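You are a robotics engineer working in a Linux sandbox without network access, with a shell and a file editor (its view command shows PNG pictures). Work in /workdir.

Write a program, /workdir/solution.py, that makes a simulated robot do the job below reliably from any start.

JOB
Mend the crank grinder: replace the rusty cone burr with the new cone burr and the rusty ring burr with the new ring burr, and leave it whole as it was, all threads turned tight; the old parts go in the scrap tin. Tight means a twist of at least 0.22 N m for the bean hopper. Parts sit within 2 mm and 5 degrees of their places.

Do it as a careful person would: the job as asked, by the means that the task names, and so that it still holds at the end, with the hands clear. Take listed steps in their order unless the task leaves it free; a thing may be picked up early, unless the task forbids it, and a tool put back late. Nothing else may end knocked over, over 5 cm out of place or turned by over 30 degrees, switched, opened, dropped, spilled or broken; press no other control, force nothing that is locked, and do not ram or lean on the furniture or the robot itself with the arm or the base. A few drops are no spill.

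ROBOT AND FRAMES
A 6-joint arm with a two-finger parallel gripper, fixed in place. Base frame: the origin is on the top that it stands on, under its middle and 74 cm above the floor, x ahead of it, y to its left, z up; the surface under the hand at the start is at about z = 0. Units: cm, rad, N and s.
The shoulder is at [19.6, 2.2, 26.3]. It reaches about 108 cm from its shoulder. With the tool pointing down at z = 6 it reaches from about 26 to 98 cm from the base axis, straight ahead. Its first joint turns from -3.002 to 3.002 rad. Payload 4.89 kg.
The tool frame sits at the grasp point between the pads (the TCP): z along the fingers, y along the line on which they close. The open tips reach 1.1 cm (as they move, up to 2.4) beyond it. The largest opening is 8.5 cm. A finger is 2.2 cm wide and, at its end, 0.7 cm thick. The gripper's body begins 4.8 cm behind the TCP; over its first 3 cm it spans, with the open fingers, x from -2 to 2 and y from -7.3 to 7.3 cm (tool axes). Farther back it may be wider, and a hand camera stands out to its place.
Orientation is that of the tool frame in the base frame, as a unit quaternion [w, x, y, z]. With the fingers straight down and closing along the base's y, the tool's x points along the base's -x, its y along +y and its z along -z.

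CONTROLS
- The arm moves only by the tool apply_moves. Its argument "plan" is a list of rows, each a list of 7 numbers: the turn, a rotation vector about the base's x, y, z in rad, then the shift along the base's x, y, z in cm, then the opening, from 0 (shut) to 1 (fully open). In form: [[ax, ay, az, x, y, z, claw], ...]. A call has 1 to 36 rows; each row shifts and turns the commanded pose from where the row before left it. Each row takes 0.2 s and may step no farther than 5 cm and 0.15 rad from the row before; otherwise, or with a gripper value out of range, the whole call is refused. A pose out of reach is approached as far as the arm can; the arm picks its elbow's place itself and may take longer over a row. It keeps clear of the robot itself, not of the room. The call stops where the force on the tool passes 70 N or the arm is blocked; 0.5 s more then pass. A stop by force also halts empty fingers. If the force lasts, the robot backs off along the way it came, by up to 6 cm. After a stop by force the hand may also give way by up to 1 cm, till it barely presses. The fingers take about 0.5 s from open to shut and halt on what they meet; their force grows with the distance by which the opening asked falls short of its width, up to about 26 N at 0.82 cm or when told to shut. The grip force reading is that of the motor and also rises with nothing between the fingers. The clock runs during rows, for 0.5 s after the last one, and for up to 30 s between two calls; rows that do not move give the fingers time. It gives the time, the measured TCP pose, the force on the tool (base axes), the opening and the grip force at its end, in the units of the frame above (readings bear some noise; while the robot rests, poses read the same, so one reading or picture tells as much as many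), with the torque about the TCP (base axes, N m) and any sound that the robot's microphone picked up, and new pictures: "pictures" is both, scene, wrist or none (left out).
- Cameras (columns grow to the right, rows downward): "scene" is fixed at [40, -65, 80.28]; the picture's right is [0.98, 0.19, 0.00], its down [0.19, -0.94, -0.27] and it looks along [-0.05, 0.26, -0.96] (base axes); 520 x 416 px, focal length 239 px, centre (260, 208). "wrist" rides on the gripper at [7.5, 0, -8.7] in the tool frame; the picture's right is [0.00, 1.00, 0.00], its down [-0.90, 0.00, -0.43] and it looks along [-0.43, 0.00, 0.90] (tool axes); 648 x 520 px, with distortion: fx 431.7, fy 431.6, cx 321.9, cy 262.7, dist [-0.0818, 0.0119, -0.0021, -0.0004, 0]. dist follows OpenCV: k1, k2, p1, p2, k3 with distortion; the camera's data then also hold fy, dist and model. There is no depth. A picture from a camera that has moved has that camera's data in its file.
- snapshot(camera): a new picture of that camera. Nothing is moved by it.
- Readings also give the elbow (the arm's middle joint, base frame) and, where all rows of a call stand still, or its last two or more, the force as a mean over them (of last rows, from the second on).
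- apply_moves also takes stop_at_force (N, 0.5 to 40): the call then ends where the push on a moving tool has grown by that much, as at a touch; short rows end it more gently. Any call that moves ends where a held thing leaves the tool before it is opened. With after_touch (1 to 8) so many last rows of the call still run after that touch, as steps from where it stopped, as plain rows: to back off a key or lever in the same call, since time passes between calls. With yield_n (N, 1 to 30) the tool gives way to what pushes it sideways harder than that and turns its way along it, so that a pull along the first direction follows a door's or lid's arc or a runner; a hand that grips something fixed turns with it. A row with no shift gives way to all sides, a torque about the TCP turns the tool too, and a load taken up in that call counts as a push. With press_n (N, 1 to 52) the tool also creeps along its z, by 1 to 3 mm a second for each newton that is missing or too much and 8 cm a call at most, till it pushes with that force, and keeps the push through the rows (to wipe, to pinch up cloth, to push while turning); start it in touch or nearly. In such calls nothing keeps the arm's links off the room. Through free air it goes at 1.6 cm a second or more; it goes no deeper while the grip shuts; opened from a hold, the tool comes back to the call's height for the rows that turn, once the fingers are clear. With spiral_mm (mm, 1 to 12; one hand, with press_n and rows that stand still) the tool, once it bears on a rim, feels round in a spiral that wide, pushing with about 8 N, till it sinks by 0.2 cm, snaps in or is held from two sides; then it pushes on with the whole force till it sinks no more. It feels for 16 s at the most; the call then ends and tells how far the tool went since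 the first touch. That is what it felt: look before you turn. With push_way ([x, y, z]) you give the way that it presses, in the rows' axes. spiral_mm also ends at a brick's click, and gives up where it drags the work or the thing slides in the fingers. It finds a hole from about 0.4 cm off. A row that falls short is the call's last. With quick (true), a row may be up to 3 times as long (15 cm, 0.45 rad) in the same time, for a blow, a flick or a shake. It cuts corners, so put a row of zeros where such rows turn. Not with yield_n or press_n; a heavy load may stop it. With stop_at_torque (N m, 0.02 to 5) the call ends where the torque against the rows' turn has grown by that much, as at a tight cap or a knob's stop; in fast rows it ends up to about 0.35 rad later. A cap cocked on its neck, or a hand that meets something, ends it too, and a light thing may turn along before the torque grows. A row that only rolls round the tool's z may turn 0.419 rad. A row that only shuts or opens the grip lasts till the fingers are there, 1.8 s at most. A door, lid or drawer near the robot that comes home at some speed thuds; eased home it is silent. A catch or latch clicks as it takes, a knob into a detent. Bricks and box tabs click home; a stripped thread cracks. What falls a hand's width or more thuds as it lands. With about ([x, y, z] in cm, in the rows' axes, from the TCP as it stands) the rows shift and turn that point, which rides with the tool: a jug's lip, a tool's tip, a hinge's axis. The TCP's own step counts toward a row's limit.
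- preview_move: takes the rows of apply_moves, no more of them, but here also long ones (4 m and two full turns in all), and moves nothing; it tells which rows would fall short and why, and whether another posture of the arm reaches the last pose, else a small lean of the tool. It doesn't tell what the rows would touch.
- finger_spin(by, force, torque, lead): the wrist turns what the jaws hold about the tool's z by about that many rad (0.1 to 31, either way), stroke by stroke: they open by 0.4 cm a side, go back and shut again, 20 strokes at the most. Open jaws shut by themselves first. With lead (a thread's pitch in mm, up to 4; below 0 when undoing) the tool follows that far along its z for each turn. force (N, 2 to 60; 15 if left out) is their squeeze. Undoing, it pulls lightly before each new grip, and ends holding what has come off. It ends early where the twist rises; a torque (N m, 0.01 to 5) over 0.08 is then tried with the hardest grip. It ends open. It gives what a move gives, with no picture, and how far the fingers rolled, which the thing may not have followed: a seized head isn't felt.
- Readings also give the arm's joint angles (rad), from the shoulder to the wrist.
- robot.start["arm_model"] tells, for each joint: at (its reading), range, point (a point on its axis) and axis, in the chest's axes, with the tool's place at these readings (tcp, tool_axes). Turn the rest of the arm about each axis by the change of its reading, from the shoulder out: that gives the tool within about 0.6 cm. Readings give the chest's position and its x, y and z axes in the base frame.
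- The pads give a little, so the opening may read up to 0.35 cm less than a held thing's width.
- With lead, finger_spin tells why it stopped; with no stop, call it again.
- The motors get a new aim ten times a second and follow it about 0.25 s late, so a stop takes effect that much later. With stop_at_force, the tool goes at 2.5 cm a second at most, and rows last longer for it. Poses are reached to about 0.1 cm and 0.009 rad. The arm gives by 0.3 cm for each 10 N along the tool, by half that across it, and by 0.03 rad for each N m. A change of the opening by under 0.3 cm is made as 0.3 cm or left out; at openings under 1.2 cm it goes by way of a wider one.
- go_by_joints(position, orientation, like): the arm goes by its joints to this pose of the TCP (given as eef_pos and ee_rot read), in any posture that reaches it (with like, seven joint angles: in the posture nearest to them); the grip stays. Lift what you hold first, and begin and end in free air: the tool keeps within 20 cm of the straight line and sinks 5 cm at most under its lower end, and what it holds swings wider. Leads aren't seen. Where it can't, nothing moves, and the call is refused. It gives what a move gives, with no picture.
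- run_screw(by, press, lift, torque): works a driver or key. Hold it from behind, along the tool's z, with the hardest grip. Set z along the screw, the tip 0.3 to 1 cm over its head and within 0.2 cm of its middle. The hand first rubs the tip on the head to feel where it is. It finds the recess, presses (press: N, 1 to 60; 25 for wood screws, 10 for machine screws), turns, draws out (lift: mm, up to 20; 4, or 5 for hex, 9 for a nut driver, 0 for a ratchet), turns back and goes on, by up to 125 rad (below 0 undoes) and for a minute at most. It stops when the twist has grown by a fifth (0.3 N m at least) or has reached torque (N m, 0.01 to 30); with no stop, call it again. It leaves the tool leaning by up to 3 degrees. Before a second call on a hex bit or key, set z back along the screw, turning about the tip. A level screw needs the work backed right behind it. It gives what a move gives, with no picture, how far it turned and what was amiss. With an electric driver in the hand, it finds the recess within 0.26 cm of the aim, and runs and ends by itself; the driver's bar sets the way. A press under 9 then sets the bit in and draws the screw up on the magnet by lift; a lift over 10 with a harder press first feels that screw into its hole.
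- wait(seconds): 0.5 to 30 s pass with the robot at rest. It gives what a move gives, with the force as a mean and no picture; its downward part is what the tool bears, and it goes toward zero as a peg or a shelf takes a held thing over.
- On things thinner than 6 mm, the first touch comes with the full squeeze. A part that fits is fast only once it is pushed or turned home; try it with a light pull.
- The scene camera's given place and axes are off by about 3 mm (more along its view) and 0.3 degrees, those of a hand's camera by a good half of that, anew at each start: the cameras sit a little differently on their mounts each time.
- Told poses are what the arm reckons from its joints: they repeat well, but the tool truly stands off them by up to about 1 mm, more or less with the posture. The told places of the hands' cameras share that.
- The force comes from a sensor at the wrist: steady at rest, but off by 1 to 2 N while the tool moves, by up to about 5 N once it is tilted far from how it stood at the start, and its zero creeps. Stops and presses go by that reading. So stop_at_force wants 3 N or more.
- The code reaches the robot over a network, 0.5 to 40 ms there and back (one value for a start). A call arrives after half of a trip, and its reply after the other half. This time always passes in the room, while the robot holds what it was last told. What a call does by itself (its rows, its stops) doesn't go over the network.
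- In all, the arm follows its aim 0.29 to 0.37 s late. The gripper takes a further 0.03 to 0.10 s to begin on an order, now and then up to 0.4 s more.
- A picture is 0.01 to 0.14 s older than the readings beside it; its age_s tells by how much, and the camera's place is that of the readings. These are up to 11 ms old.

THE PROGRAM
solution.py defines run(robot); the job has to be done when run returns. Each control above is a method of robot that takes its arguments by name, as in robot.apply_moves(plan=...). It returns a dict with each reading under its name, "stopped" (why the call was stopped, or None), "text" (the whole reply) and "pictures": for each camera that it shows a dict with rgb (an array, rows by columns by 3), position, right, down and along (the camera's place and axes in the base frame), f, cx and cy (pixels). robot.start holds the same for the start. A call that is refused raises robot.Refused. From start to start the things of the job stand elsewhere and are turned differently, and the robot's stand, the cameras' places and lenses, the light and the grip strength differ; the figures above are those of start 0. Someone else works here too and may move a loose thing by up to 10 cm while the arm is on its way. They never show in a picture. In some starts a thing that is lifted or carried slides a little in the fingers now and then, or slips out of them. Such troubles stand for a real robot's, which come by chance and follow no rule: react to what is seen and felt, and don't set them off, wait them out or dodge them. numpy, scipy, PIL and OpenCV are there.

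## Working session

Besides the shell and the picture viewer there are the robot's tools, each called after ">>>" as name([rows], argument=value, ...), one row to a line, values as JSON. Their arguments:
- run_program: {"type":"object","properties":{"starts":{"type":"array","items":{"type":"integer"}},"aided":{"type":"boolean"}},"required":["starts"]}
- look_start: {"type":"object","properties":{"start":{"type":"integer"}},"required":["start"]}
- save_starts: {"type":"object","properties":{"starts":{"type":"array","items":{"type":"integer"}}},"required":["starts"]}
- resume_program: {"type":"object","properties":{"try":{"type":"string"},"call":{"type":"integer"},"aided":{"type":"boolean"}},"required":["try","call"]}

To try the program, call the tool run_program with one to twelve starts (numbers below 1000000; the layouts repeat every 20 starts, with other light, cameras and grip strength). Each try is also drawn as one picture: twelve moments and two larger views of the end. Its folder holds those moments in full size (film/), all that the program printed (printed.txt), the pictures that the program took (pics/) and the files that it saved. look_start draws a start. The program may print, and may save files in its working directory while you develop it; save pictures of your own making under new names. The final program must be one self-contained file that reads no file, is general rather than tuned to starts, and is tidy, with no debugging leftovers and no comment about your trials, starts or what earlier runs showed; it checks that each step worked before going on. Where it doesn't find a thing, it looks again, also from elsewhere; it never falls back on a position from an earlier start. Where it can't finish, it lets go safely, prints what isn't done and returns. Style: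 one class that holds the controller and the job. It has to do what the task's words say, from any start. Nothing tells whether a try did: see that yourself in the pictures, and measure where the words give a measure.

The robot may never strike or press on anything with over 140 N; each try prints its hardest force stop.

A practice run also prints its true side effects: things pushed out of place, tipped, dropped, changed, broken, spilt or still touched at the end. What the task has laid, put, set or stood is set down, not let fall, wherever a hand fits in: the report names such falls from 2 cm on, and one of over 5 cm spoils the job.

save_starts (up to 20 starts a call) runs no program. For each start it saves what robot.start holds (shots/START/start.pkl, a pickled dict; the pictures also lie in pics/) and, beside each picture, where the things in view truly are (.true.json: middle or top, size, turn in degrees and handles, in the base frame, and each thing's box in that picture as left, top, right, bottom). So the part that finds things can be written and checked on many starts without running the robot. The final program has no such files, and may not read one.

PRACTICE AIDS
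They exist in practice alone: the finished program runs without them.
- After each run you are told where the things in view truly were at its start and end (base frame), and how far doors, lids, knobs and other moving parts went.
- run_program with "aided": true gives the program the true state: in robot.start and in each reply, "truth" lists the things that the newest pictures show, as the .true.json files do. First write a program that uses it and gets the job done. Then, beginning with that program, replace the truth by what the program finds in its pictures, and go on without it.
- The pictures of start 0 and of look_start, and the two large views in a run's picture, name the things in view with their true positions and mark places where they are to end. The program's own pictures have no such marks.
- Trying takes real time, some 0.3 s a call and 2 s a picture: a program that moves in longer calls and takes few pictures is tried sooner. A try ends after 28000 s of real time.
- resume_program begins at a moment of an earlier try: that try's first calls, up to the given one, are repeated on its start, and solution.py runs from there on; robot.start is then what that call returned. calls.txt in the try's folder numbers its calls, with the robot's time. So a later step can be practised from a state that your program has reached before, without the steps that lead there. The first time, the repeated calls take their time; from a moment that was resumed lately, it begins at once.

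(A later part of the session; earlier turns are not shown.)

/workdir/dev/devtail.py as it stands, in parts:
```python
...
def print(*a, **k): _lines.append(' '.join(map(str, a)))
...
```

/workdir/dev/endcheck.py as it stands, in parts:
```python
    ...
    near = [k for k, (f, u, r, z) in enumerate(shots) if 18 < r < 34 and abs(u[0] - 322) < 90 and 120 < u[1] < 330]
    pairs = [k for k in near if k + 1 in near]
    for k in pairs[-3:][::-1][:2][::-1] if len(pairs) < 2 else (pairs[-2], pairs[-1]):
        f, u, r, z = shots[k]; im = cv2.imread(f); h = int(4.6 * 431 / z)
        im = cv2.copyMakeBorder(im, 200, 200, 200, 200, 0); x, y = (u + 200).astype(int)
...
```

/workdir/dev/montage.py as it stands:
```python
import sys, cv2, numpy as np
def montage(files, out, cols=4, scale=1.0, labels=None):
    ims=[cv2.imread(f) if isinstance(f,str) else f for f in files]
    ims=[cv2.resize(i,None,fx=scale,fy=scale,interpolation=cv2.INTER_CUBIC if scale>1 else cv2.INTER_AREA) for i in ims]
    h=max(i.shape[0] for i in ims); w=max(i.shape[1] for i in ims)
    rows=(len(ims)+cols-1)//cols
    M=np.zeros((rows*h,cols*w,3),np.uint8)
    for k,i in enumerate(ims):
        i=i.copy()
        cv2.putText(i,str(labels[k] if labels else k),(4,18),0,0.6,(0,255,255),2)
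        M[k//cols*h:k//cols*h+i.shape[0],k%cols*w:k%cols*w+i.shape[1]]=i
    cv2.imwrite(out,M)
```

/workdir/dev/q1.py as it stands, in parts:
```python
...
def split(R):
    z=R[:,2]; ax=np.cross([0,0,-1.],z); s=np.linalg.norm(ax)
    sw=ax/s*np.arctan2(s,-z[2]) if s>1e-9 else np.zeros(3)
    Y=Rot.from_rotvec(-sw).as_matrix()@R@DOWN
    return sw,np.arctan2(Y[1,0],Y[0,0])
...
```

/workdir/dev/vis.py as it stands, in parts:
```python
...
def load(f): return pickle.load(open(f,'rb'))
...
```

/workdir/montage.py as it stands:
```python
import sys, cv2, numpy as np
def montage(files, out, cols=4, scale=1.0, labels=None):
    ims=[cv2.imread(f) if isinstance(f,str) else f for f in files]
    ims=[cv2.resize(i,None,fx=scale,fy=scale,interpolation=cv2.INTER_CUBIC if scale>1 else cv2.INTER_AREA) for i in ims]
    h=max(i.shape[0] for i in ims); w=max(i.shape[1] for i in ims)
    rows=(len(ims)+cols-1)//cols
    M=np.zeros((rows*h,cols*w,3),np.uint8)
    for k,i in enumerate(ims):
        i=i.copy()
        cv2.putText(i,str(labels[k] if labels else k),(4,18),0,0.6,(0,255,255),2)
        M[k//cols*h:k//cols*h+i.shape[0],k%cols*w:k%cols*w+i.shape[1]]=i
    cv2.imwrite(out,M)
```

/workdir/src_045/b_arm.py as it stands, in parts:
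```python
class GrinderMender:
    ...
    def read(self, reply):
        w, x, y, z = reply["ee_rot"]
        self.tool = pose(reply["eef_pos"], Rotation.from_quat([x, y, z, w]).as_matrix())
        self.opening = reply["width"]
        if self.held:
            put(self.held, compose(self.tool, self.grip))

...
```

View /workdir/view/end_045.png

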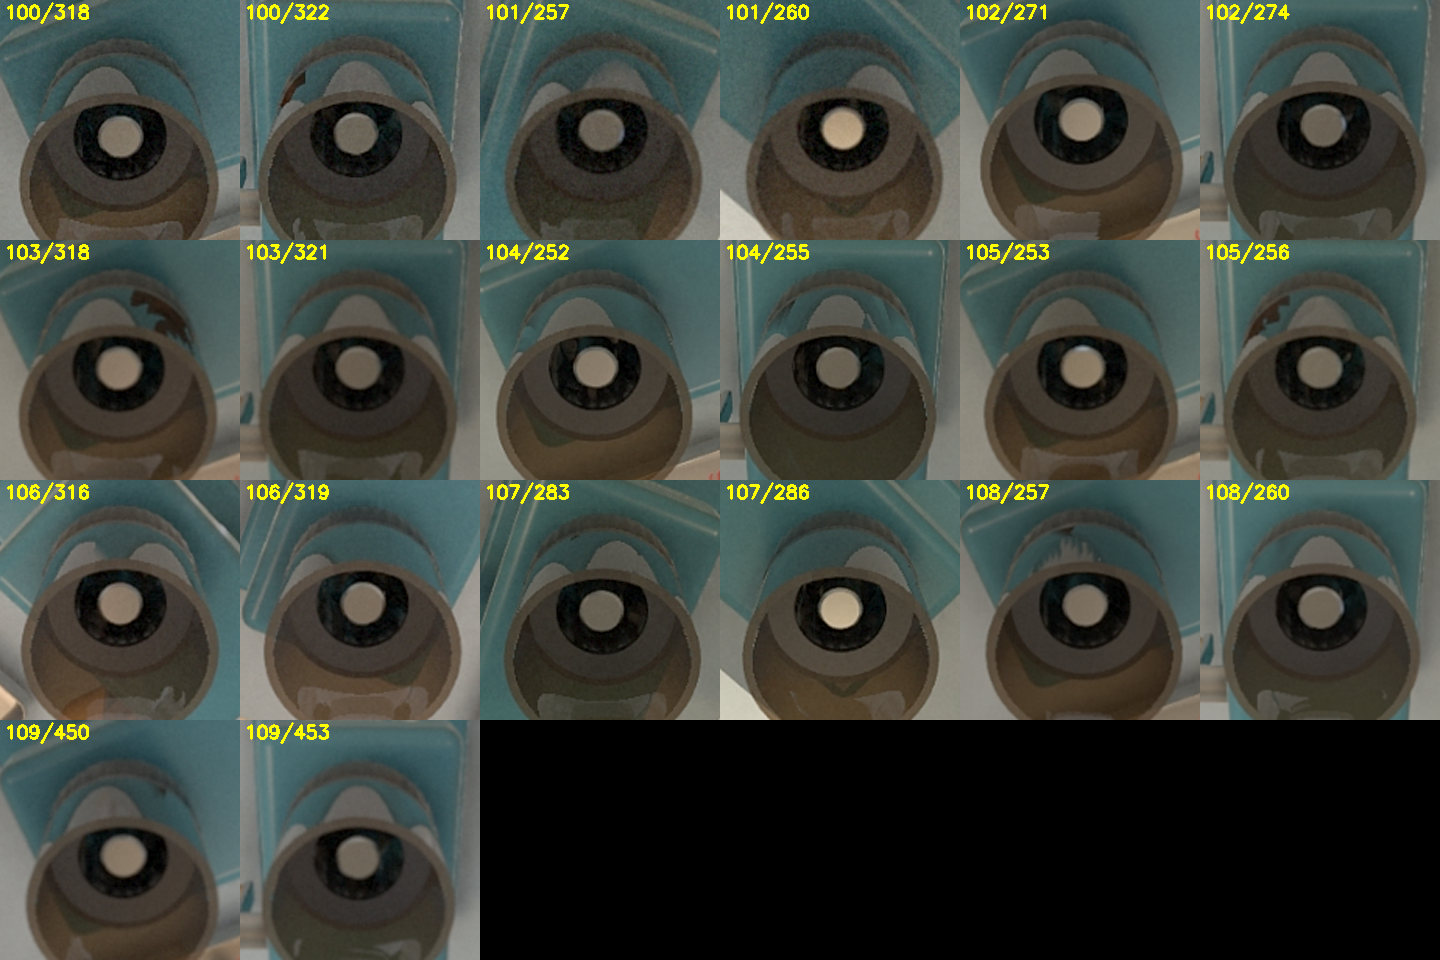

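```bash
cd /workdir && python3 - <<'E'
s=open('dev/endcheck.py').read()
a=s.index("    pairs = ["); b=s.index("        f, u, r, z = shots[k]")
s=s[:a]+"""    groups = []
    for k in near:
        if groups and k == groups[-1][-1] + 1: groups[-1].append(k)
        else: groups.append([k])
    groups = [g for g in groups if len(g) > 1]
    for k in (groups[-2][-1], groups[-1][-2]):
"""+s[b:]
s=s.replace("cols=6","cols=6")
open('dev/endcheck.py','w').write(s)
E
./py dev/endcheck.py 045 100:53.1,-18.7 101:58.7,-24.3 102:29.4,-55.9 103:29.4,-55.9 104:60.3,-18.7 105:29.4,-50.9 106:29.4,-55.9 107:24.4,-58.8 108:19.4,-55.9 109:29.4,-55.9
```

```text
(no output)
```

View /workdir/view/end_045.png

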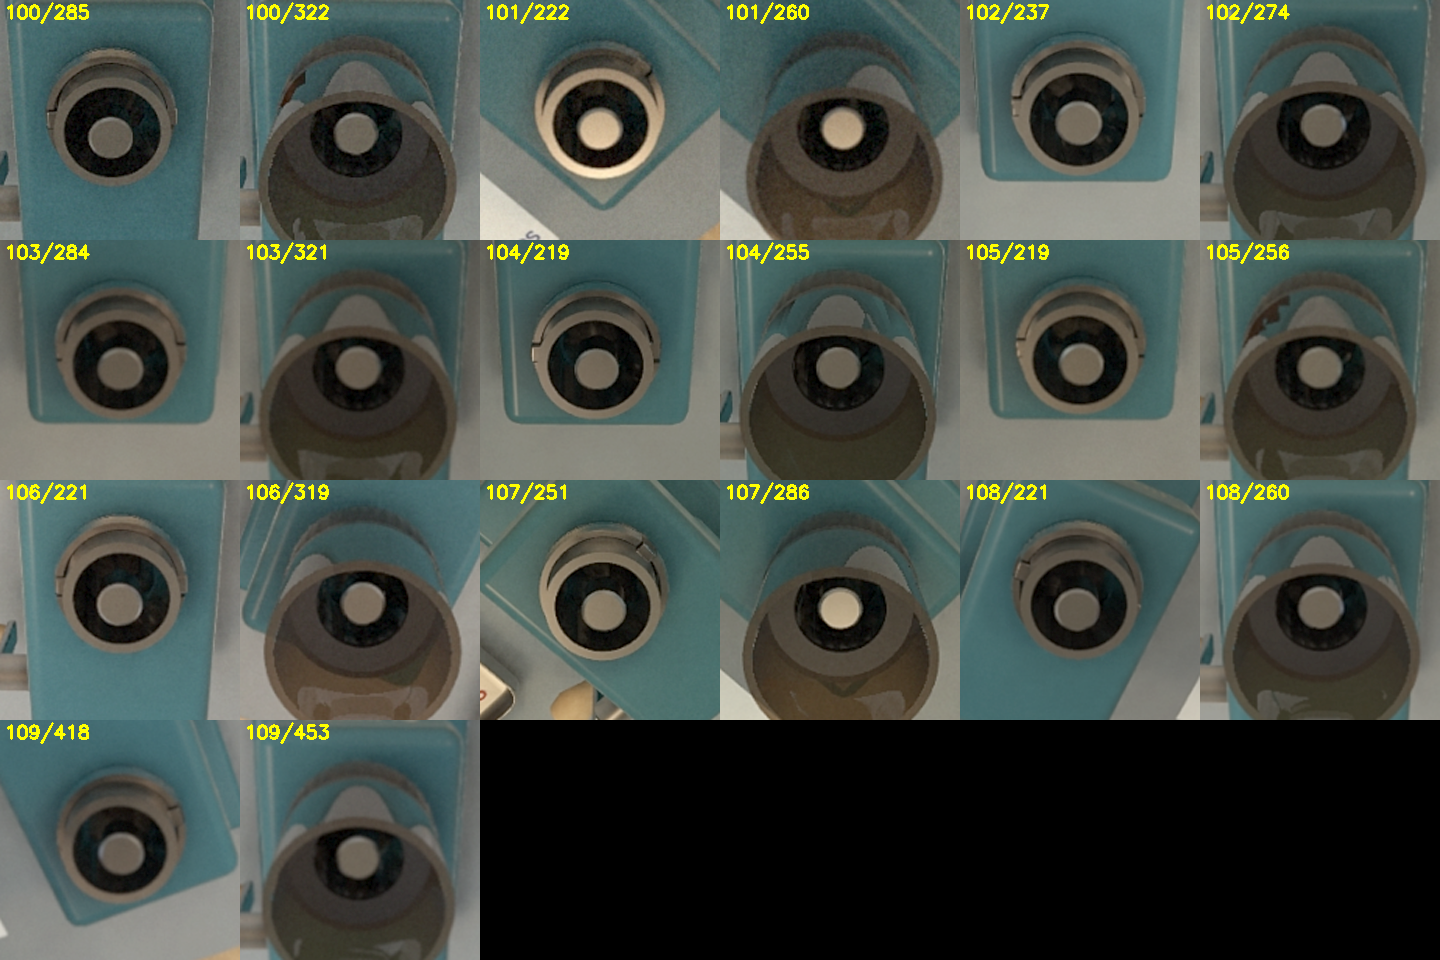

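```bash
cd /workdir && ./py - <<'E'
import glob, json, numpy as np
from montage import montage
fs=sorted(glob.glob('runs/045_start109/pics/*_wrist.png'))
sel=[f for f in fs if 285<int(f.split('/')[-1][:3])<420]
for f in sel:
    c=json.load(open(f[:-3]+'json')); print(f.split('/')[-1][:3], c['position'], np.round(c['along'],2))
montage(sel,'view/m.png',cols=6,scale=0.38,labels=[f.split('/')[-1][:3] for f in sel])
E
```

```text
288 [24.82, -36.73, 18.33] [ 0.3 -0.3 -0.9]
296 [24.24, -50.68, 32.54] [ 0.31 -0.31 -0.9 ]
310 [23.84, -50.3, 37.93] [ 0.3  -0.31 -0.9 ]
313 [37.15, -52.89, 37.94] [-0.4  -0.16 -0.9 ]
318 [35.77, -25.59, 25.36] [ 0.   -0.43 -0.9 ]
321 [28.32, -36.88, 25.3] [ 0.4   0.16 -0.9 ]
326 [29.28, -29.99, 17.61] [ 0.37 -0.21 -0.9 ]
338 [27.22, -25.08, 37.04] [ 0.3 -0.3 -0.9]
342 [47.1, -29.03, 37.0] [-0.4  -0.17 -0.9 ]
345 [31.21, -45.02, 36.99] [ 0.16  0.4  -0.9 ]
349 [30.93, -31.02, 25.89] [ 0.4  -0.16 -0.9 ]
352 [44.18, -28.38, 25.85] [-0.3  -0.31 -0.9 ]
358 [45.2, -35.59, 18.1] [-0.41  0.08 -0.91]
366 [31.48, -27.34, 10.63] [ 0.64 -0.64 -0.42]
374 [26.48, -31.25, 10.61] [ 0.85 -0.35 -0.4 ]
385 [32.47, -30.23, 25.3] [ 0.3  -0.31 -0.9 ]
388 [45.7, -32.82, 25.26] [-0.4  -0.17 -0.9 ]
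393 [41.55, -29.38, 17.55] [-0.22 -0.37 -0.9 ]
401 [33.2, -49.41, 32.03] [-0.21 -0.38 -0.9 ]
415 [29.51, -47.7, 37.64] [ 0.   -0.43 -0.9 ]
418 [37.1, -59.0, 37.68] [-0.4   0.17 -0.9 ]
```

View /workdir/view/m.png

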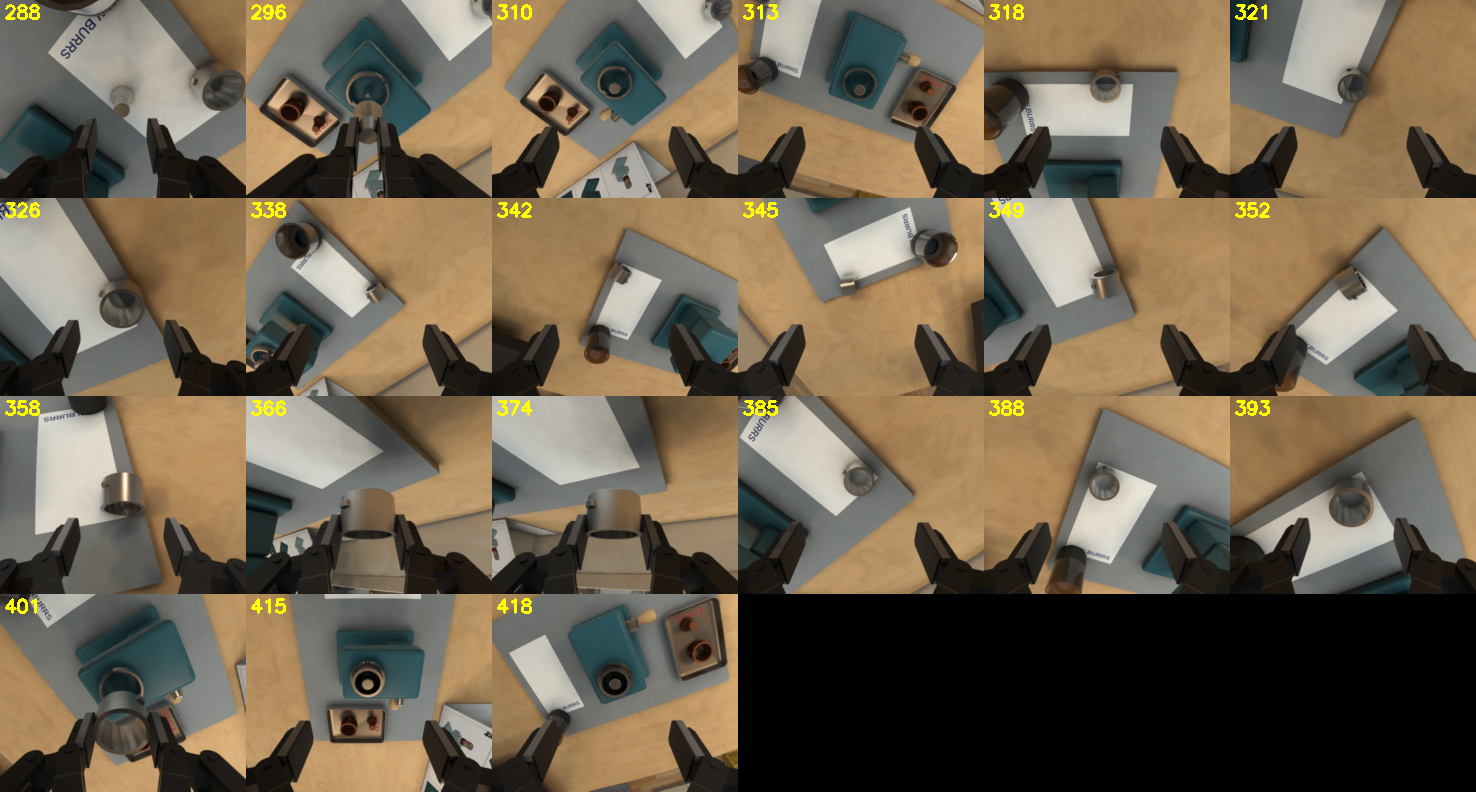

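>>> run_program(starts=[110,111,112,113,114,115,116,117,118,119])

```text
start 110: the program ran to its end; ended at 614 s after 285 calls; force stops 0; side effects: none; picture: runs/046_start110/film.png
truly, at the start (base frame, cm): new cone burr middle [28.5, -32.4, 2.8], turned 119.0 degrees; new ring burr middle [41.9, -46.0, 2.6], turned -16.0 degrees; bean hopper middle [29.5, -56.0, 17.8], turned -90.0 degrees; rusty cone burr middle [29.5, -56.0, 15.3], turned -90.0 degrees; rusty ring burr middle [29.5, -56.0, 15.1], turned -90.0 degrees; scrap tin top [26.5, -73.5, 1.5], turned -90.0 degrees; crank grinder middle [31.0, -56.0, 8.3], turned -90.0 degrees
truly, at the end (base frame, cm): bean hopper middle [29.4, -55.9, 17.7], turned -49.0 degrees; rusty cone burr middle [30.4, -73.5, 3.2], turned -68.0 degrees; rusty ring burr middle [24.4, -73.5, 3.0], turned -98.0 degrees; scrap tin top [26.5, -73.5, 1.5], turned -90.0 degrees; grinder crank middle [35.1, -63.1, 8.1], turned to 0.0 degrees (shut 0.0, open 360.0); crank grinder middle [30.9, -55.9, 8.3], turned -91.0 degrees; scrap tin middle [26.5, -73.5, 2.2], turned -90.0 degrees; grinder repair board middle [30.5, -56.0, 0.6], turned -90.0 degrees; grinder leaflet middle [58.5, -89.0, 13.3], turned -90.0 degrees
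truly, parts that move: grinder crank turns from 0 (shut) to 360 (open) degrees: 0 at the start, 0 to 0 on the way, 0 at the end
The grinder is mended.

start 111: the program ran to its end; ended at 663 s after 295 calls; force stops 0; side effects: none; picture: runs/046_start111/film.png
truly, at the start (base frame, cm): new cone burr middle [74.8, -17.5, 2.8], turned -107.0 degrees; new ring burr middle [77.3, -30.3, 2.6], turned 9.0 degrees; bean hopper middle [54.0, -29.5, 17.8], turned -180.0 degrees; rusty ring burr middle [54.0, -29.5, 15.1], turned -180.0 degrees; scrap tin top [36.5, -26.5, 1.5], turned -180.0 degrees
truly, at the end (base frame, cm): bean hopper middle [53.9, -29.4, 17.8], turned -140.0 degrees; rusty cone burr middle [35.5, -30.5, 3.2], turned 165.0 degrees; rusty ring burr middle [36.5, -24.5, 3.0], turned 135.0 degrees; scrap tin top [36.5, -26.5, 1.5], turned 180.0 degrees; grinder crank middle [46.8, -35.2, 8.1], turned to 0.0 degrees (shut 0.0, open 360.0); scrap tin middle [36.5, -26.5, 2.2], turned 180.0 degrees; crank grinder middle [53.9, -30.9, 8.3], turned -180.0 degrees; grinder repair board middle [54.0, -30.5, 0.6], turned 180.0 degrees; grinder leaflet middle [20.8, -58.9, 13.3], turned 180.0 degrees
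truly, parts that move: grinder crank turns from 0 (shut) to 360 (open) degrees: 0 at the start, 0 to 0 on the way, 0 at the end
Trying again to put the rusty ring burr in the tin: the rusty ring burr has shifted in the fingers.
Trying again to fit the new cone burr: it slipped out of the fingers.
The grinder is mended.

start 112: the program ran to its end; ended at 583 s after 257 calls; force stops 0; side effects: none; picture: runs/046_start112/film.png
truly, at the start (base frame, cm): new cone burr middle [21.4, -45.9, 2.8], turned -129.0 degrees; new ring burr middle [32.5, -36.3, 2.6], turned -36.0 degrees; bean hopper middle [19.5, -56.0, 17.8], turned -90.0 degrees; rusty cone burr middle [19.5, -56.0, 15.3], turned -90.0 degrees; rusty ring burr middle [19.5, -56.0, 15.1], turned -90.0 degrees; scrap tin top [16.5, -73.5, 1.5], turned -90.0 degrees; crank grinder middle [21.0, -56.0, 8.3], turned -90.0 degrees
truly, at the end (base frame, cm): bean hopper middle [19.4, -55.9, 17.7], turned -20.0 degrees; rusty cone burr middle [20.6, -74.5, 3.2], turned -52.0 degrees; rusty ring burr middle [14.5, -73.5, 3.0], turned -98.0 degrees; scrap tin top [16.5, -73.5, 1.5], turned -90.0 degrees; grinder crank middle [25.1, -63.1, 8.1], turned to -0.0 degrees (shut 0.0, open 360.0); scrap tin middle [16.5, -73.5, 2.2], turned -90.0 degrees; crank grinder middle [20.9, -55.9, 8.3], turned -91.0 degrees; grinder repair board middle [20.5, -56.0, 0.6], turned -90.0 degrees; grinder leaflet middle [48.5, -89.0, 13.3], turned -90.0 degrees
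truly, parts that move: grinder crank turns from 0 (shut) to 360 (open) degrees: 0 at the start, 0 to 0 on the way, -0 at the end
The grinder is mended.

start 113: the program ran to its end; ended at 669 s after 288 calls; force stops 0; side effects: none; picture: runs/046_start113/film.png
truly, at the start (base frame, cm): new cone burr middle [20.2, -38.8, 2.8], turned -19.0 degrees; new ring burr middle [35.2, -37.4, 2.6], turned -13.0 degrees; bean hopper middle [24.5, -51.0, 17.8], turned -90.0 degrees; rusty cone burr middle [24.5, -51.0, 15.3], turned -90.0 degrees; rusty ring burr middle [24.5, -51.0, 15.1], turned -90.0 degrees; scrap tin top [21.5, -68.5, 1.5], turned -90.0 degrees
truly, at the end (base frame, cm): new ring burr middle [24.5, -50.7, 15.1], turned 87.0 degrees; bean hopper middle [24.5, -50.8, 17.8], turned -31.0 degrees; rusty cone burr middle [25.4, -67.4, 3.2], turned -52.0 degrees; rusty ring burr middle [19.5, -68.5, 3.0], turned -101.0 degrees; scrap tin top [21.5, -68.5, 1.5], turned -90.0 degrees; grinder crank middle [30.1, -58.0, 8.1], turned to 0.0 degrees (shut 0.0, open 360.0); crank grinder middle [26.0, -50.8, 8.3], turned -92.0 degrees; scrap tin middle [21.5, -68.5, 2.2], turned -90.0 degrees; grinder repair board middle [25.5, -51.0, 0.6], turned -90.0 degrees; grinder leaflet middle [53.5, -84.0, 13.3], turned -90.0 degrees
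truly, parts that move: grinder crank turns from 0 (shut) to 360 (open) degrees: 0 at the start, 0 to 0 on the way, 0 at the end
Trying again to fit the new ring burr: it slipped out of the fingers.
The grinder is mended.

start 114: the program ran to its end; ended at 587 s after 315 calls; force stops 0; side effects: none; picture: runs/046_start114/film.png
truly, at the start (base frame, cm): new cone burr middle [32.8, 41.6, 2.8], turned -90.0 degrees; new ring burr middle [32.6, 49.1, 2.6], turned 27.0 degrees; bean hopper middle [20.5, 56.0, 17.8], turned 90.0 degrees; rusty cone burr middle [20.5, 56.0, 15.3], turned 90.0 degrees; scrap tin top [23.5, 73.5, 1.5], turned 90.0 degrees
truly, at the end (base frame, cm): new cone burr middle [20.6, 55.9, 15.3], turned -93.0 degrees; new ring burr middle [20.6, 56.0, 15.1], turned 88.0 degrees; bean hopper middle [20.6, 55.9, 17.8], turned 142.0 degrees; rusty cone burr middle [19.3, 73.3, 3.2], turned 82.0 degrees; rusty ring burr middle [26.2, 73.3, 3.0], turned 82.0 degrees; scrap tin top [23.5, 73.5, 1.5], turned 90.0 degrees; grinder crank middle [14.8, 63.1, 8.1], turned to 0.0 degrees (shut 0.0, open 360.0); crank grinder middle [19.1, 55.9, 8.3], turned 90.0 degrees; scrap tin middle [23.5, 73.5, 2.2], turned 90.0 degrees; grinder repair board middle [19.5, 56.0, 0.6], turned 90.0 degrees; grinder leaflet middle [-8.4, 89.0, 13.3], turned 90.0 degrees
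truly, parts that move: grinder crank turns from 0 (shut) to 360 (open) degrees: 0 at the start, 0 to 0 on the way, 0 at the end
Trying again to take the hopper off: the hand finds no clear way.
The grinder is mended.

start 115: the program ran to its end; ended at 587 s after 256 calls; force stops 0; side effects: none; picture: runs/046_start115/film.png
truly, at the start (base frame, cm): new cone burr middle [40.2, -47.0, 2.8], turned 73.0 degrees; new ring burr middle [37.0, -40.8, 2.6], turned 152.0 degrees; bean hopper middle [29.5, -56.0, 17.8], turned -90.0 degrees; rusty cone burr middle [29.5, -56.0, 15.3], turned -90.0 degrees; rusty ring burr middle [29.5, -56.0, 15.1], turned -90.0 degrees; scrap tin top [26.5, -73.5, 1.5], turned -90.0 degrees; crank grinder middle [31.0, -56.0, 8.3], turned -90.0 degrees; grinder crank middle [35.3, -63.1, 8.1], turned to 0.0 degrees (shut 0.0, open 360.0); grinder repair board middle [30.5, -56.0, 0.6], turned -90.0 degrees
truly, at the end (base frame, cm): new cone burr middle [29.4, -56.0, 15.3], turned 28.0 degrees; new ring burr middle [29.4, -55.9, 15.1], turned -92.0 degrees; bean hopper middle [29.4, -55.9, 17.8], turned -16.0 degrees; rusty cone burr middle [30.5, -74.5, 3.2], turned -68.0 degrees; rusty ring burr middle [24.5, -73.5, 3.0], turned -97.0 degrees; scrap tin top [26.5, -73.5, 1.5], turned -90.0 degrees; grinder crank middle [35.2, -63.1, 8.1], turned to 0.0 degrees (shut 0.0, open 360.0); scrap tin middle [26.5, -73.5, 2.2], turned -90.0 degrees; crank grinder middle [30.9, -55.9, 8.3], turned -91.0 degrees; grinder repair board middle [30.5, -56.0, 0.6], turned -90.0 degrees; grinder leaflet middle [58.7, -87.0, 13.3], turned -89.0 degrees
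truly, parts that move: grinder crank turns from 0 (shut) to 360 (open) degrees: 0 at the start, 0 to 0 on the way, 0 at the end
The grinder is mended.

start 116: the program ran to its end; ended at 681 s after 307 calls; force stops 0; side effects: none; picture: runs/046_start116/film.png
truly, at the start (base frame, cm): new cone burr middle [33.2, -36.4, 2.8], turned -101.0 degrees; new ring burr middle [13.6, -37.0, 2.6], turned 135.0 degrees; bean hopper middle [24.5, -56.0, 17.8], turned -90.0 degrees; rusty cone burr middle [24.5, -56.0, 15.3], turned -90.0 degrees; rusty ring burr middle [24.5, -56.0, 15.1], turned -90.0 degrees; scrap tin top [21.5, -73.5, 1.5], turned -90.0 degrees; crank grinder middle [26.0, -56.0, 8.3], turned -90.0 degrees; grinder crank middle [30.3, -63.1, 8.1], turned to 0.0 degrees (shut 0.0, open 360.0); grinder repair board middle [25.5, -56.0, 0.6], turned -90.0 degrees
truly, at the end (base frame, cm): new cone burr middle [24.3, -54.7, 15.3], turned -74.0 degrees; new ring burr middle [24.3, -54.7, 15.1], turned 105.0 degrees; bean hopper middle [24.3, -54.7, 17.8], turned -41.0 degrees; rusty cone burr middle [25.6, -74.5, 3.2], turned -111.0 degrees; rusty ring burr middle [19.6, -73.5, 3.0], turned -81.0 degrees; scrap tin top [21.5, -73.5, 1.5], turned -90.0 degrees; grinder crank middle [31.6, -60.3, 8.1], turned to 0.0 degrees (shut 0.0, open 360.0); scrap tin middle [21.5, -73.5, 2.2], turned -90.0 degrees; crank grinder middle [25.8, -54.4, 8.3], turned -77.0 degrees; grinder repair board middle [25.5, -56.0, 0.6], turned -90.0 degrees; grinder leaflet middle [53.6, -90.8, 13.3], turned -89.0 degrees
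truly, parts that move: grinder crank turns from 0 (shut) to 360 (open) degrees: 0 at the start, 0 to 0 on the way, 0 at the end
Trying again to take the hopper off: the bean hopper has shifted in the fingers.
Trying again to take the hopper off: the grinder is not where it was.
Trying again to fit the new cone burr: it slipped out of the fingers.
The grinder is mended.

start 117: the program ran to its end; ended at 652 s after 287 calls; force stops 0; side effects: none; picture: runs/046_start117/film.png
truly, at the start (base frame, cm): new cone burr middle [48.4, -66.5, 2.8], turned 136.0 degrees; new ring burr middle [34.7, -70.4, 2.6], turned -27.0 degrees; bean hopper middle [31.5, -52.0, 17.8], turned 135.0 degrees; rusty cone burr middle [31.5, -52.0, 15.3], turned 135.0 degrees; rusty ring burr middle [31.5, -52.0, 15.1], turned 135.0 degrees; scrap tin top [21.2, -37.5, 1.5], turned 135.0 degrees
truly, at the end (base frame, cm): new cone burr middle [31.5, -51.9, 15.3], turned 133.0 degrees; new ring burr middle [31.5, -51.9, 15.1], turned 133.0 degrees; bean hopper middle [31.5, -51.9, 17.7], turned -155.0 degrees; rusty cone burr middle [17.6, -39.5, 3.2], turned 68.0 degrees; rusty ring burr middle [22.6, -36.0, 3.0], turned 113.0 degrees; scrap tin top [21.2, -37.5, 1.5], turned 135.0 degrees; grinder crank middle [22.4, -51.0, 8.1], turned to 0.0 degrees (shut 0.0, open 360.0); crank grinder middle [30.5, -52.9, 8.3], turned 135.0 degrees; scrap tin middle [21.2, -37.5, 2.2], turned 135.0 degrees; grinder repair board middle [30.8, -52.7, 0.6], turned 135.0 degrees; grinder leaflet middle [-12.3, -49.1, 13.3], turned 135.0 degrees
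truly, parts that move: grinder crank turns from 0 (shut) to 360 (open) degrees: 0 at the start, 0 to 0 on the way, 0 at the end
The grinder is mended.

start 118: the program ran to its end; ended at 584 s after 256 calls; force stops 0; side effects: none; picture: runs/046_start118/film.png
truly, at the start (base frame, cm): new cone burr middle [40.3, -75.8, 2.8], turned 5.0 degrees; new ring burr middle [41.0, -46.0, 2.6], turned -109.0 degrees; bean hopper middle [31.5, -52.0, 17.8], turned 135.0 degrees; rusty cone burr middle [31.5, -52.0, 15.3], turned 135.0 degrees; rusty ring burr middle [31.5, -52.0, 15.1], turned 135.0 degrees; scrap tin top [21.2, -37.5, 1.5], turned 135.0 degrees; grinder crank middle [22.3, -51.0, 8.1], turned to 0.0 degrees (shut 0.0, open 360.0); crank grinder middle [30.4, -53.0, 8.3], turned 135.0 degrees; grinder repair board middle [30.8, -52.7, 0.6], turned 135.0 degrees; scrap tin middle [21.2, -37.5, 2.2], turned 135.0 degrees
truly, at the end (base frame, cm): new cone burr middle [31.4, -51.9, 15.3], turned 13.0 degrees; new ring burr middle [31.4, -51.9, 15.1], turned -47.0 degrees; bean hopper middle [31.5, -51.9, 17.8], turned -153.0 degrees; rusty cone burr middle [17.5, -39.5, 3.2], turned 68.0 degrees; rusty ring burr middle [22.5, -36.1, 3.0], turned 112.0 degrees; scrap tin top [21.2, -37.5, 1.5], turned 135.0 degrees; grinder crank middle [22.3, -51.0, 8.1], turned to 0.0 degrees (shut 0.0, open 360.0); crank grinder middle [30.4, -52.9, 8.3], turned 135.0 degrees; scrap tin middle [21.2, -37.5, 2.2], turned 135.0 degrees; grinder repair board middle [30.8, -52.7, 0.6], turned 135.0 degrees; grinder leaflet middle [-14.3, -47.8, 13.3], turned 133.0 degrees
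truly, parts that move: grinder crank turns from 0 (shut) to 360 (open) degrees: 0 at the start, 0 to 0 on the way, 0 at the end
The grinder is mended.

start 119: the program ran to its end; ended at 579 s after 257 calls; force stops 0; side effects: none; picture: runs/046_start119/film.png
truly, at the start (base frame, cm): new cone burr middle [17.2, -33.4, 2.8], turned 90.0 degrees; new ring burr middle [19.1, -42.5, 2.6], turned 79.0 degrees; bean hopper middle [29.5, -46.0, 17.8], turned -90.0 degrees; scrap tin top [26.5, -63.5, 1.5], turned -90.0 degrees
truly, at the end (base frame, cm): bean hopper middle [29.4, -45.9, 17.7], turned -23.0 degrees; rusty cone burr middle [30.5, -64.6, 3.2], turned -67.0 degrees; rusty ring burr middle [24.5, -63.5, 3.0], turned -98.0 degrees; scrap tin top [26.5, -63.5, 1.5], turned -90.0 degrees; grinder crank middle [35.1, -53.1, 8.1], turned to 0.0 degrees (shut 0.0, open 360.0); scrap tin middle [26.5, -63.5, 2.2], turned -90.0 degrees; crank grinder middle [30.9, -45.9, 8.3], turned -90.0 degrees; grinder repair board middle [30.5, -46.0, 0.6], turned -90.0 degrees; grinder leaflet middle [58.6, -77.3, 13.3], turned -90.0 degrees
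truly, parts that move: grinder crank turns from 0 (shut) to 360 (open) degrees: 0 at the start, 0 to 0 on the way, 0 at the end
The grinder is mended.
```

```bash
cd /workdir && cmp solution.py dev/final_045.py && ./py dev/endcheck.py 046 110:29.4,-55.9 111:53.9,-29.4 112:19.4,-55.9 113:24.5,-50.8 114:20.6,55.9 115:29.4,-55.9 116:24.3,-54.7 117:31.5,-51.9 118:31.5,-51.9 119:29.4,-45.9
./py - <<'E'
import glob, json, numpy as np
from montage import montage
fs=sorted(glob.glob('runs/046_start116/pics/*_wrist.png'))[7:19]
for f in fs:
    c=json.load(open(f[:-3]+'json')); print(f.split('/')[-1][:3], c['position'], np.round(c['along'],2))
montage(fs,'view/m.png',cols=4,scale=0.55,labels=[f.split('/')[-1][:3] for f in fs])
E
sed -n 30,60p runs/046_start116/calls.txt | tr '\n' ';'
```

```text
023 [11.92, -38.87, 38.95] [ 0.43  0.01 -0.9 ]
029 [21.41, -48.28, 40.4] [ 0.16 -0.4  -0.9 ]
033 [32.66, -55.89, 40.44] [-0.43  0.   -0.9 ]
039 [28.25, -49.4, 34.93] [-0.21 -0.37 -0.9 ]
053 [19.6, -36.47, 22.43] [ 0.31 -0.31 -0.9 ]
058 [18.27, -37.16, 22.85] [ 0.31 -0.31 -0.9 ]
069 [19.92, -34.25, 27.79] [ 0.17 -0.4  -0.9 ]
073 [17.24, -47.52, 27.85] [ 0.3  0.3 -0.9]
078 [21.34, -44.58, 36.03] [ 0.16 -0.39 -0.9 ]
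082 [37.27, -60.52, 35.99] [-0.41  0.16 -0.9 ]
086 [28.81, -36.04, 27.9] [-0.31 -0.31 -0.9 ]
090 [14.95, -41.79, 27.83] [ 0.43 -0.   -0.9 ]
30 58.8 s apply_moves;31 59.5 s apply_moves;32 60.5 s apply_moves;33 63.6 s apply_moves;34 65.2 s apply_moves;35 131.7 s finger_spin;36 173.2 s finger_spin;37 174.6 s apply_moves;38 174.8 s preview_move;39 178.4 s apply_moves;40 184.8 s apply_moves;41 185.6 s apply_moves;42 187.1 s apply_moves;43 187.3 s preview_move;44 188.2 s apply_moves;45 190.6 s apply_moves;46 191.4 s apply_moves;47 192.3 s apply_moves;48 195.3 s apply_moves;49 197.1 s apply_moves;50 198.1 s apply_moves;51 199.5 s apply_moves;52 200.5 s apply_moves;53 200.6 s preview_move;54 201.6 s apply_moves;55 202.8 s apply_moves;56 203.6 s apply_moves;57 203.8 s preview_move;58 207.4 s apply_moves;59 208.2 s apply_moves;60 212.1 s apply_moves;
```

View /workdir/view/end_046.png

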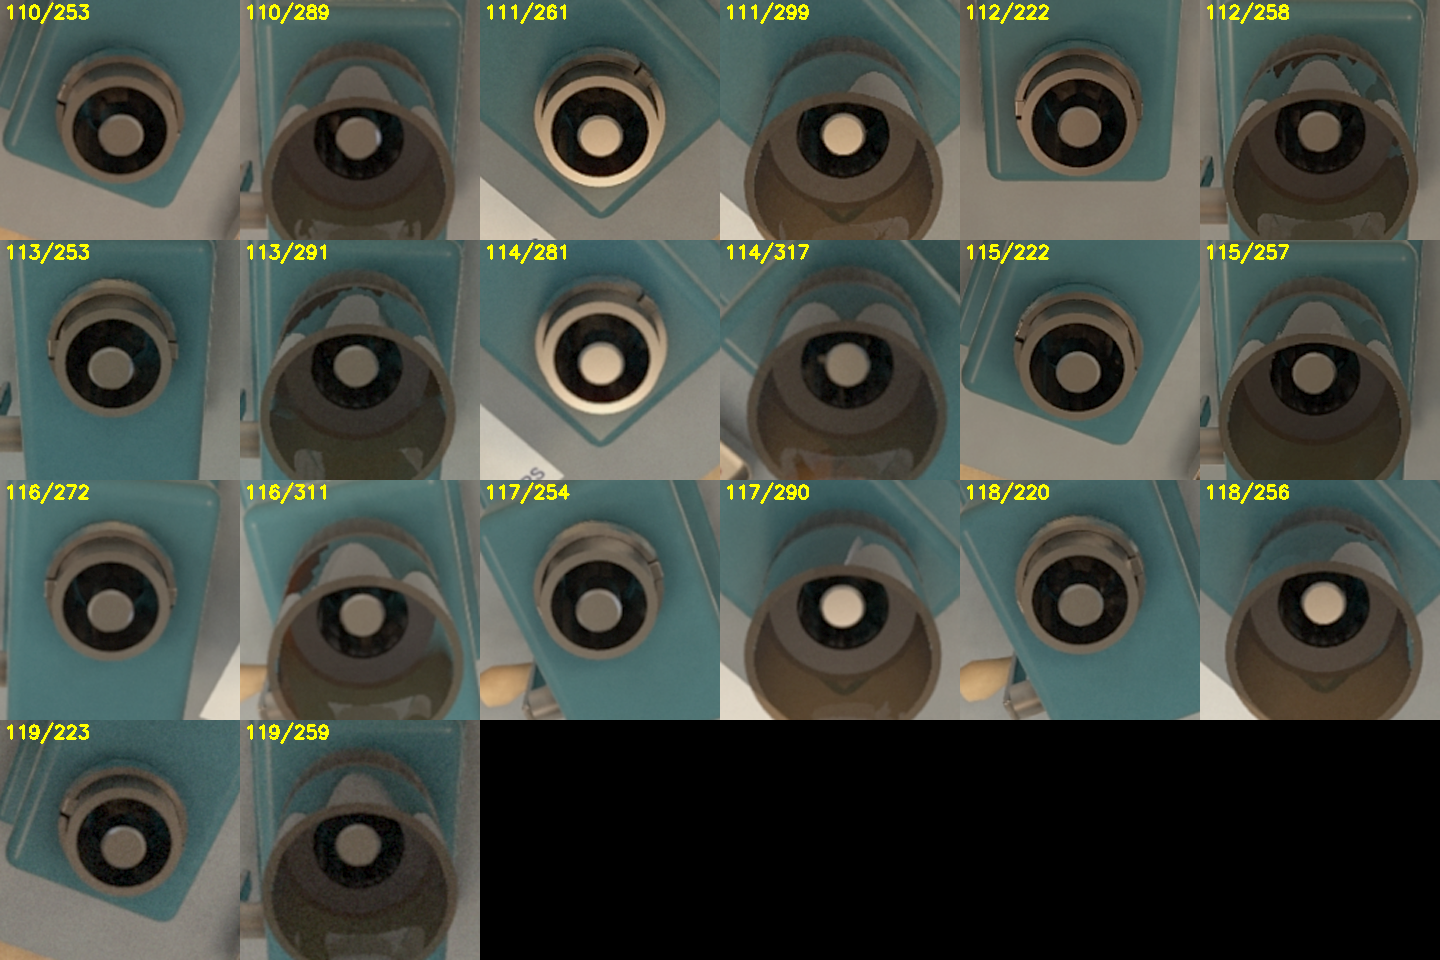

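View /workdir/view/m.png

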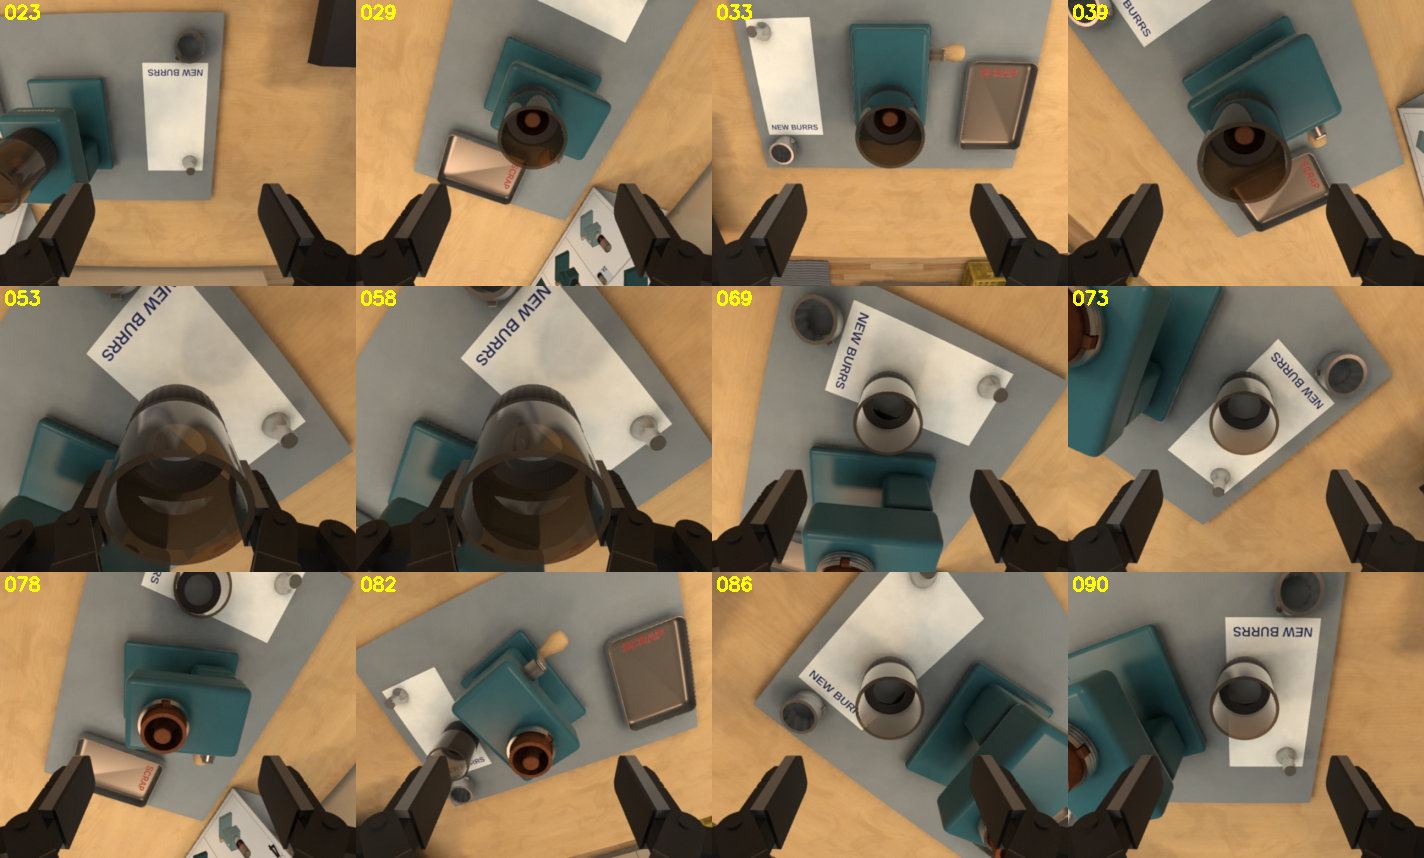

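```bash
cd /workdir && cat > solution.py <<'E'
import numpy as np
def show(robot, tag, r):
    p = robot.apply_moves(plan=[[0,0,0,0,0,0,min(r['width']/8.5,1) if 'still held' not in str(r.get('stopped')) else 0]], pictures='both')
    T = {t['name']: t for t in p['truth']} if isinstance(p['truth'], list) else p['truth']
    print(tag, r.get('stopped'), r.get('fingers rolled'), r['eef_pos'], r['contact_force'], r['ft_torque'], r['width'],
          [(n[:12], T[n].get('centre'), T[n].get('yaw'), T[n].get('tilt')) for n in ('crank grinder', 'bean hopper') if n in T])
def run(robot):
    print(robot.start['text'][:700])
    show(robot, 'at resume', robot.start)
E
grep -n "truth" dev/logwrap.py | head
```

```text
17:        for t in out.get('truth') or []:
```

>>> resume_program(try="046_start116", call=35, aided=true)

```text
start 116: the program ran to its end; ended at 133 s after 1 calls; force stops 0; side effects: none; picture: runs/047_start116/film.png
truly, at the start (base frame, cm): new cone burr middle [33.2, -36.4, 2.8], turned -101.0 degrees; new ring burr middle [13.6, -37.0, 2.6], turned 135.0 degrees; bean hopper middle [24.5, -56.0, 17.8], turned -90.0 degrees; rusty cone burr middle [24.5, -56.0, 15.3], turned -90.0 degrees; rusty ring burr middle [24.5, -56.0, 15.1], turned -90.0 degrees; scrap tin top [21.5, -73.5, 1.5], turned -90.0 degrees; crank grinder middle [26.0, -56.0, 8.3], turned -90.0 degrees; grinder crank middle [30.3, -63.1, 8.1], turned to 0.0 degrees (shut 0.0, open 360.0); grinder repair board middle [25.5, -56.0, 0.6], turned -90.0 degrees
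truly, at the end (base frame, cm): new cone burr middle [33.2, -36.4, 2.8], turned -101.0 degrees; new ring burr middle [13.6, -37.0, 2.6], turned 135.0 degrees; bean hopper middle [24.5, -56.0, 18.5], turned 100.0 degrees; rusty ring burr middle [24.5, -56.0, 15.1], turned -90.0 degrees; scrap tin top [21.5, -73.5, 1.5], turned -90.0 degrees; crank grinder middle [26.0, -56.0, 8.3], turned -90.0 degrees; grinder crank middle [30.3, -63.1, 8.1], turned to 0.0 degrees (shut 0.0, open 360.0); grinder repair board middle [25.5, -56.0, 0.6], turned -90.0 degrees; scrap tin middle [21.5, -73.5, 2.2], turned -90.0 degrees
truly, parts that move: grinder crank turns from 0 (shut) to 360 (open) degrees: 0 at the start, 0 to 0 on the way, 0 at the end
time: 131.7
eef_pos: [24.49, -55.9, 20.38]
ee_rot: [0.004, -0.575, 0.818, -0.006]
contact_force: [0.1, 0.1, -0.4]
mean force: [0.0, -0.02, -0.45]
ft_torque: [-0.02, 0.01, 0.01]
width: 7.28
grip_force: 0.1
joint angles: [-1.487, 0.347, 0.0, 1.81, 2.164, 1.557, -2.712]
elbow: [7.89, -14.4, 66.29]
chest position: [-0.01, -0.01, 26.28]
chest axes: [[1.0, 0.0, 0.0], [0.0, 1.0, 0.0], [0.0, 0.0, 1.0]]
fingers rolled: -15.882
strokes: 6
at resume None -15.882 [24.49, -55.9, 20.38] [0.1, 0.1, -0.4] [-0.02, 0.01, 0.01] 7.28 [('crank grinde', [26.0, -56.0, 8.3], -90.0, 0), ('bean hopper', [24.5, -56.0, 18.5], 100.0, 0)]
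```

>>> resume_program(try="046_start116", call=36, aided=true)

```text
start 116: the program ran to its end; ended at 174 s after 1 calls; force stops 0; side effects: grinder hopper is still touched; picture: runs/048_start116/film.png
truly, at the start (base frame, cm): new cone burr middle [33.2, -36.4, 2.8], turned -101.0 degrees; new ring burr middle [13.6, -37.0, 2.6], turned 135.0 degrees; bean hopper middle [24.5, -56.0, 17.8], turned -90.0 degrees; rusty cone burr middle [24.5, -56.0, 15.3], turned -90.0 degrees; rusty ring burr middle [24.5, -56.0, 15.1], turned -90.0 degrees; scrap tin top [21.5, -73.5, 1.5], turned -90.0 degrees; crank grinder middle [26.0, -56.0, 8.3], turned -90.0 degrees; grinder crank middle [30.3, -63.1, 8.1], turned to 0.0 degrees (shut 0.0, open 360.0); grinder repair board middle [25.5, -56.0, 0.6], turned -90.0 degrees
truly, at the end (base frame, cm): new cone burr middle [33.2, -36.4, 2.8], turned -101.0 degrees; new ring burr middle [13.6, -37.0, 2.6], turned 135.0 degrees; bean hopper middle [24.2, -55.2, 19.2], turned 79.0 degrees; rusty ring burr middle [24.3, -55.1, 15.1], turned -74.0 degrees; scrap tin top [21.5, -73.5, 1.5], turned -90.0 degrees; crank grinder middle [25.7, -54.7, 8.3], turned -73.0 degrees; grinder crank middle [31.9, -60.3, 8.1], turned to 0.0 degrees (shut 0.0, open 360.0); grinder repair board middle [25.5, -56.0, 0.6], turned -90.0 degrees; scrap tin middle [21.5, -73.5, 2.2], turned -90.0 degrees
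truly, parts that move: grinder crank turns from 0 (shut) to 360 (open) degrees: 0 at the start, 0 to 0 on the way, 0 at the end
time: 173.2
eef_pos: [24.44, -54.36, 21.27]
ee_rot: [0.008, -0.581, 0.814, -0.004]
contact_force: [0.2, 0.1, -1.1]
ft_torque: [-0.02, 0.03, -0.01]
width: 5.89
grip_force: 41.0
joint angles: [-1.487, 0.307, 0.0, 1.838, 2.143, 1.553, -2.726]
elbow: [7.8, -12.79, 66.78]
chest position: [-0.01, -0.01, 26.28]
chest axes: [[1.0, 0.0, 0.0], [0.0, 1.0, 0.0], [0.0, 0.0, 1.0]]
fingers rolled: -6.301
strokes: 5
stopped: it has come off its thread and is still held
at resume it has come off its thread and is still held -6.301 [24.44, -54.36, 21.27] [0.2, 0.1, -1.1] [-0.02, 0.03, -0.01] 5.89 [('crank grinde', [25.7, -54.7, 8.3], -73.0, 0), ('bean hopper', [24.2, -55.2, 19.2], 79.0, 1)]
```

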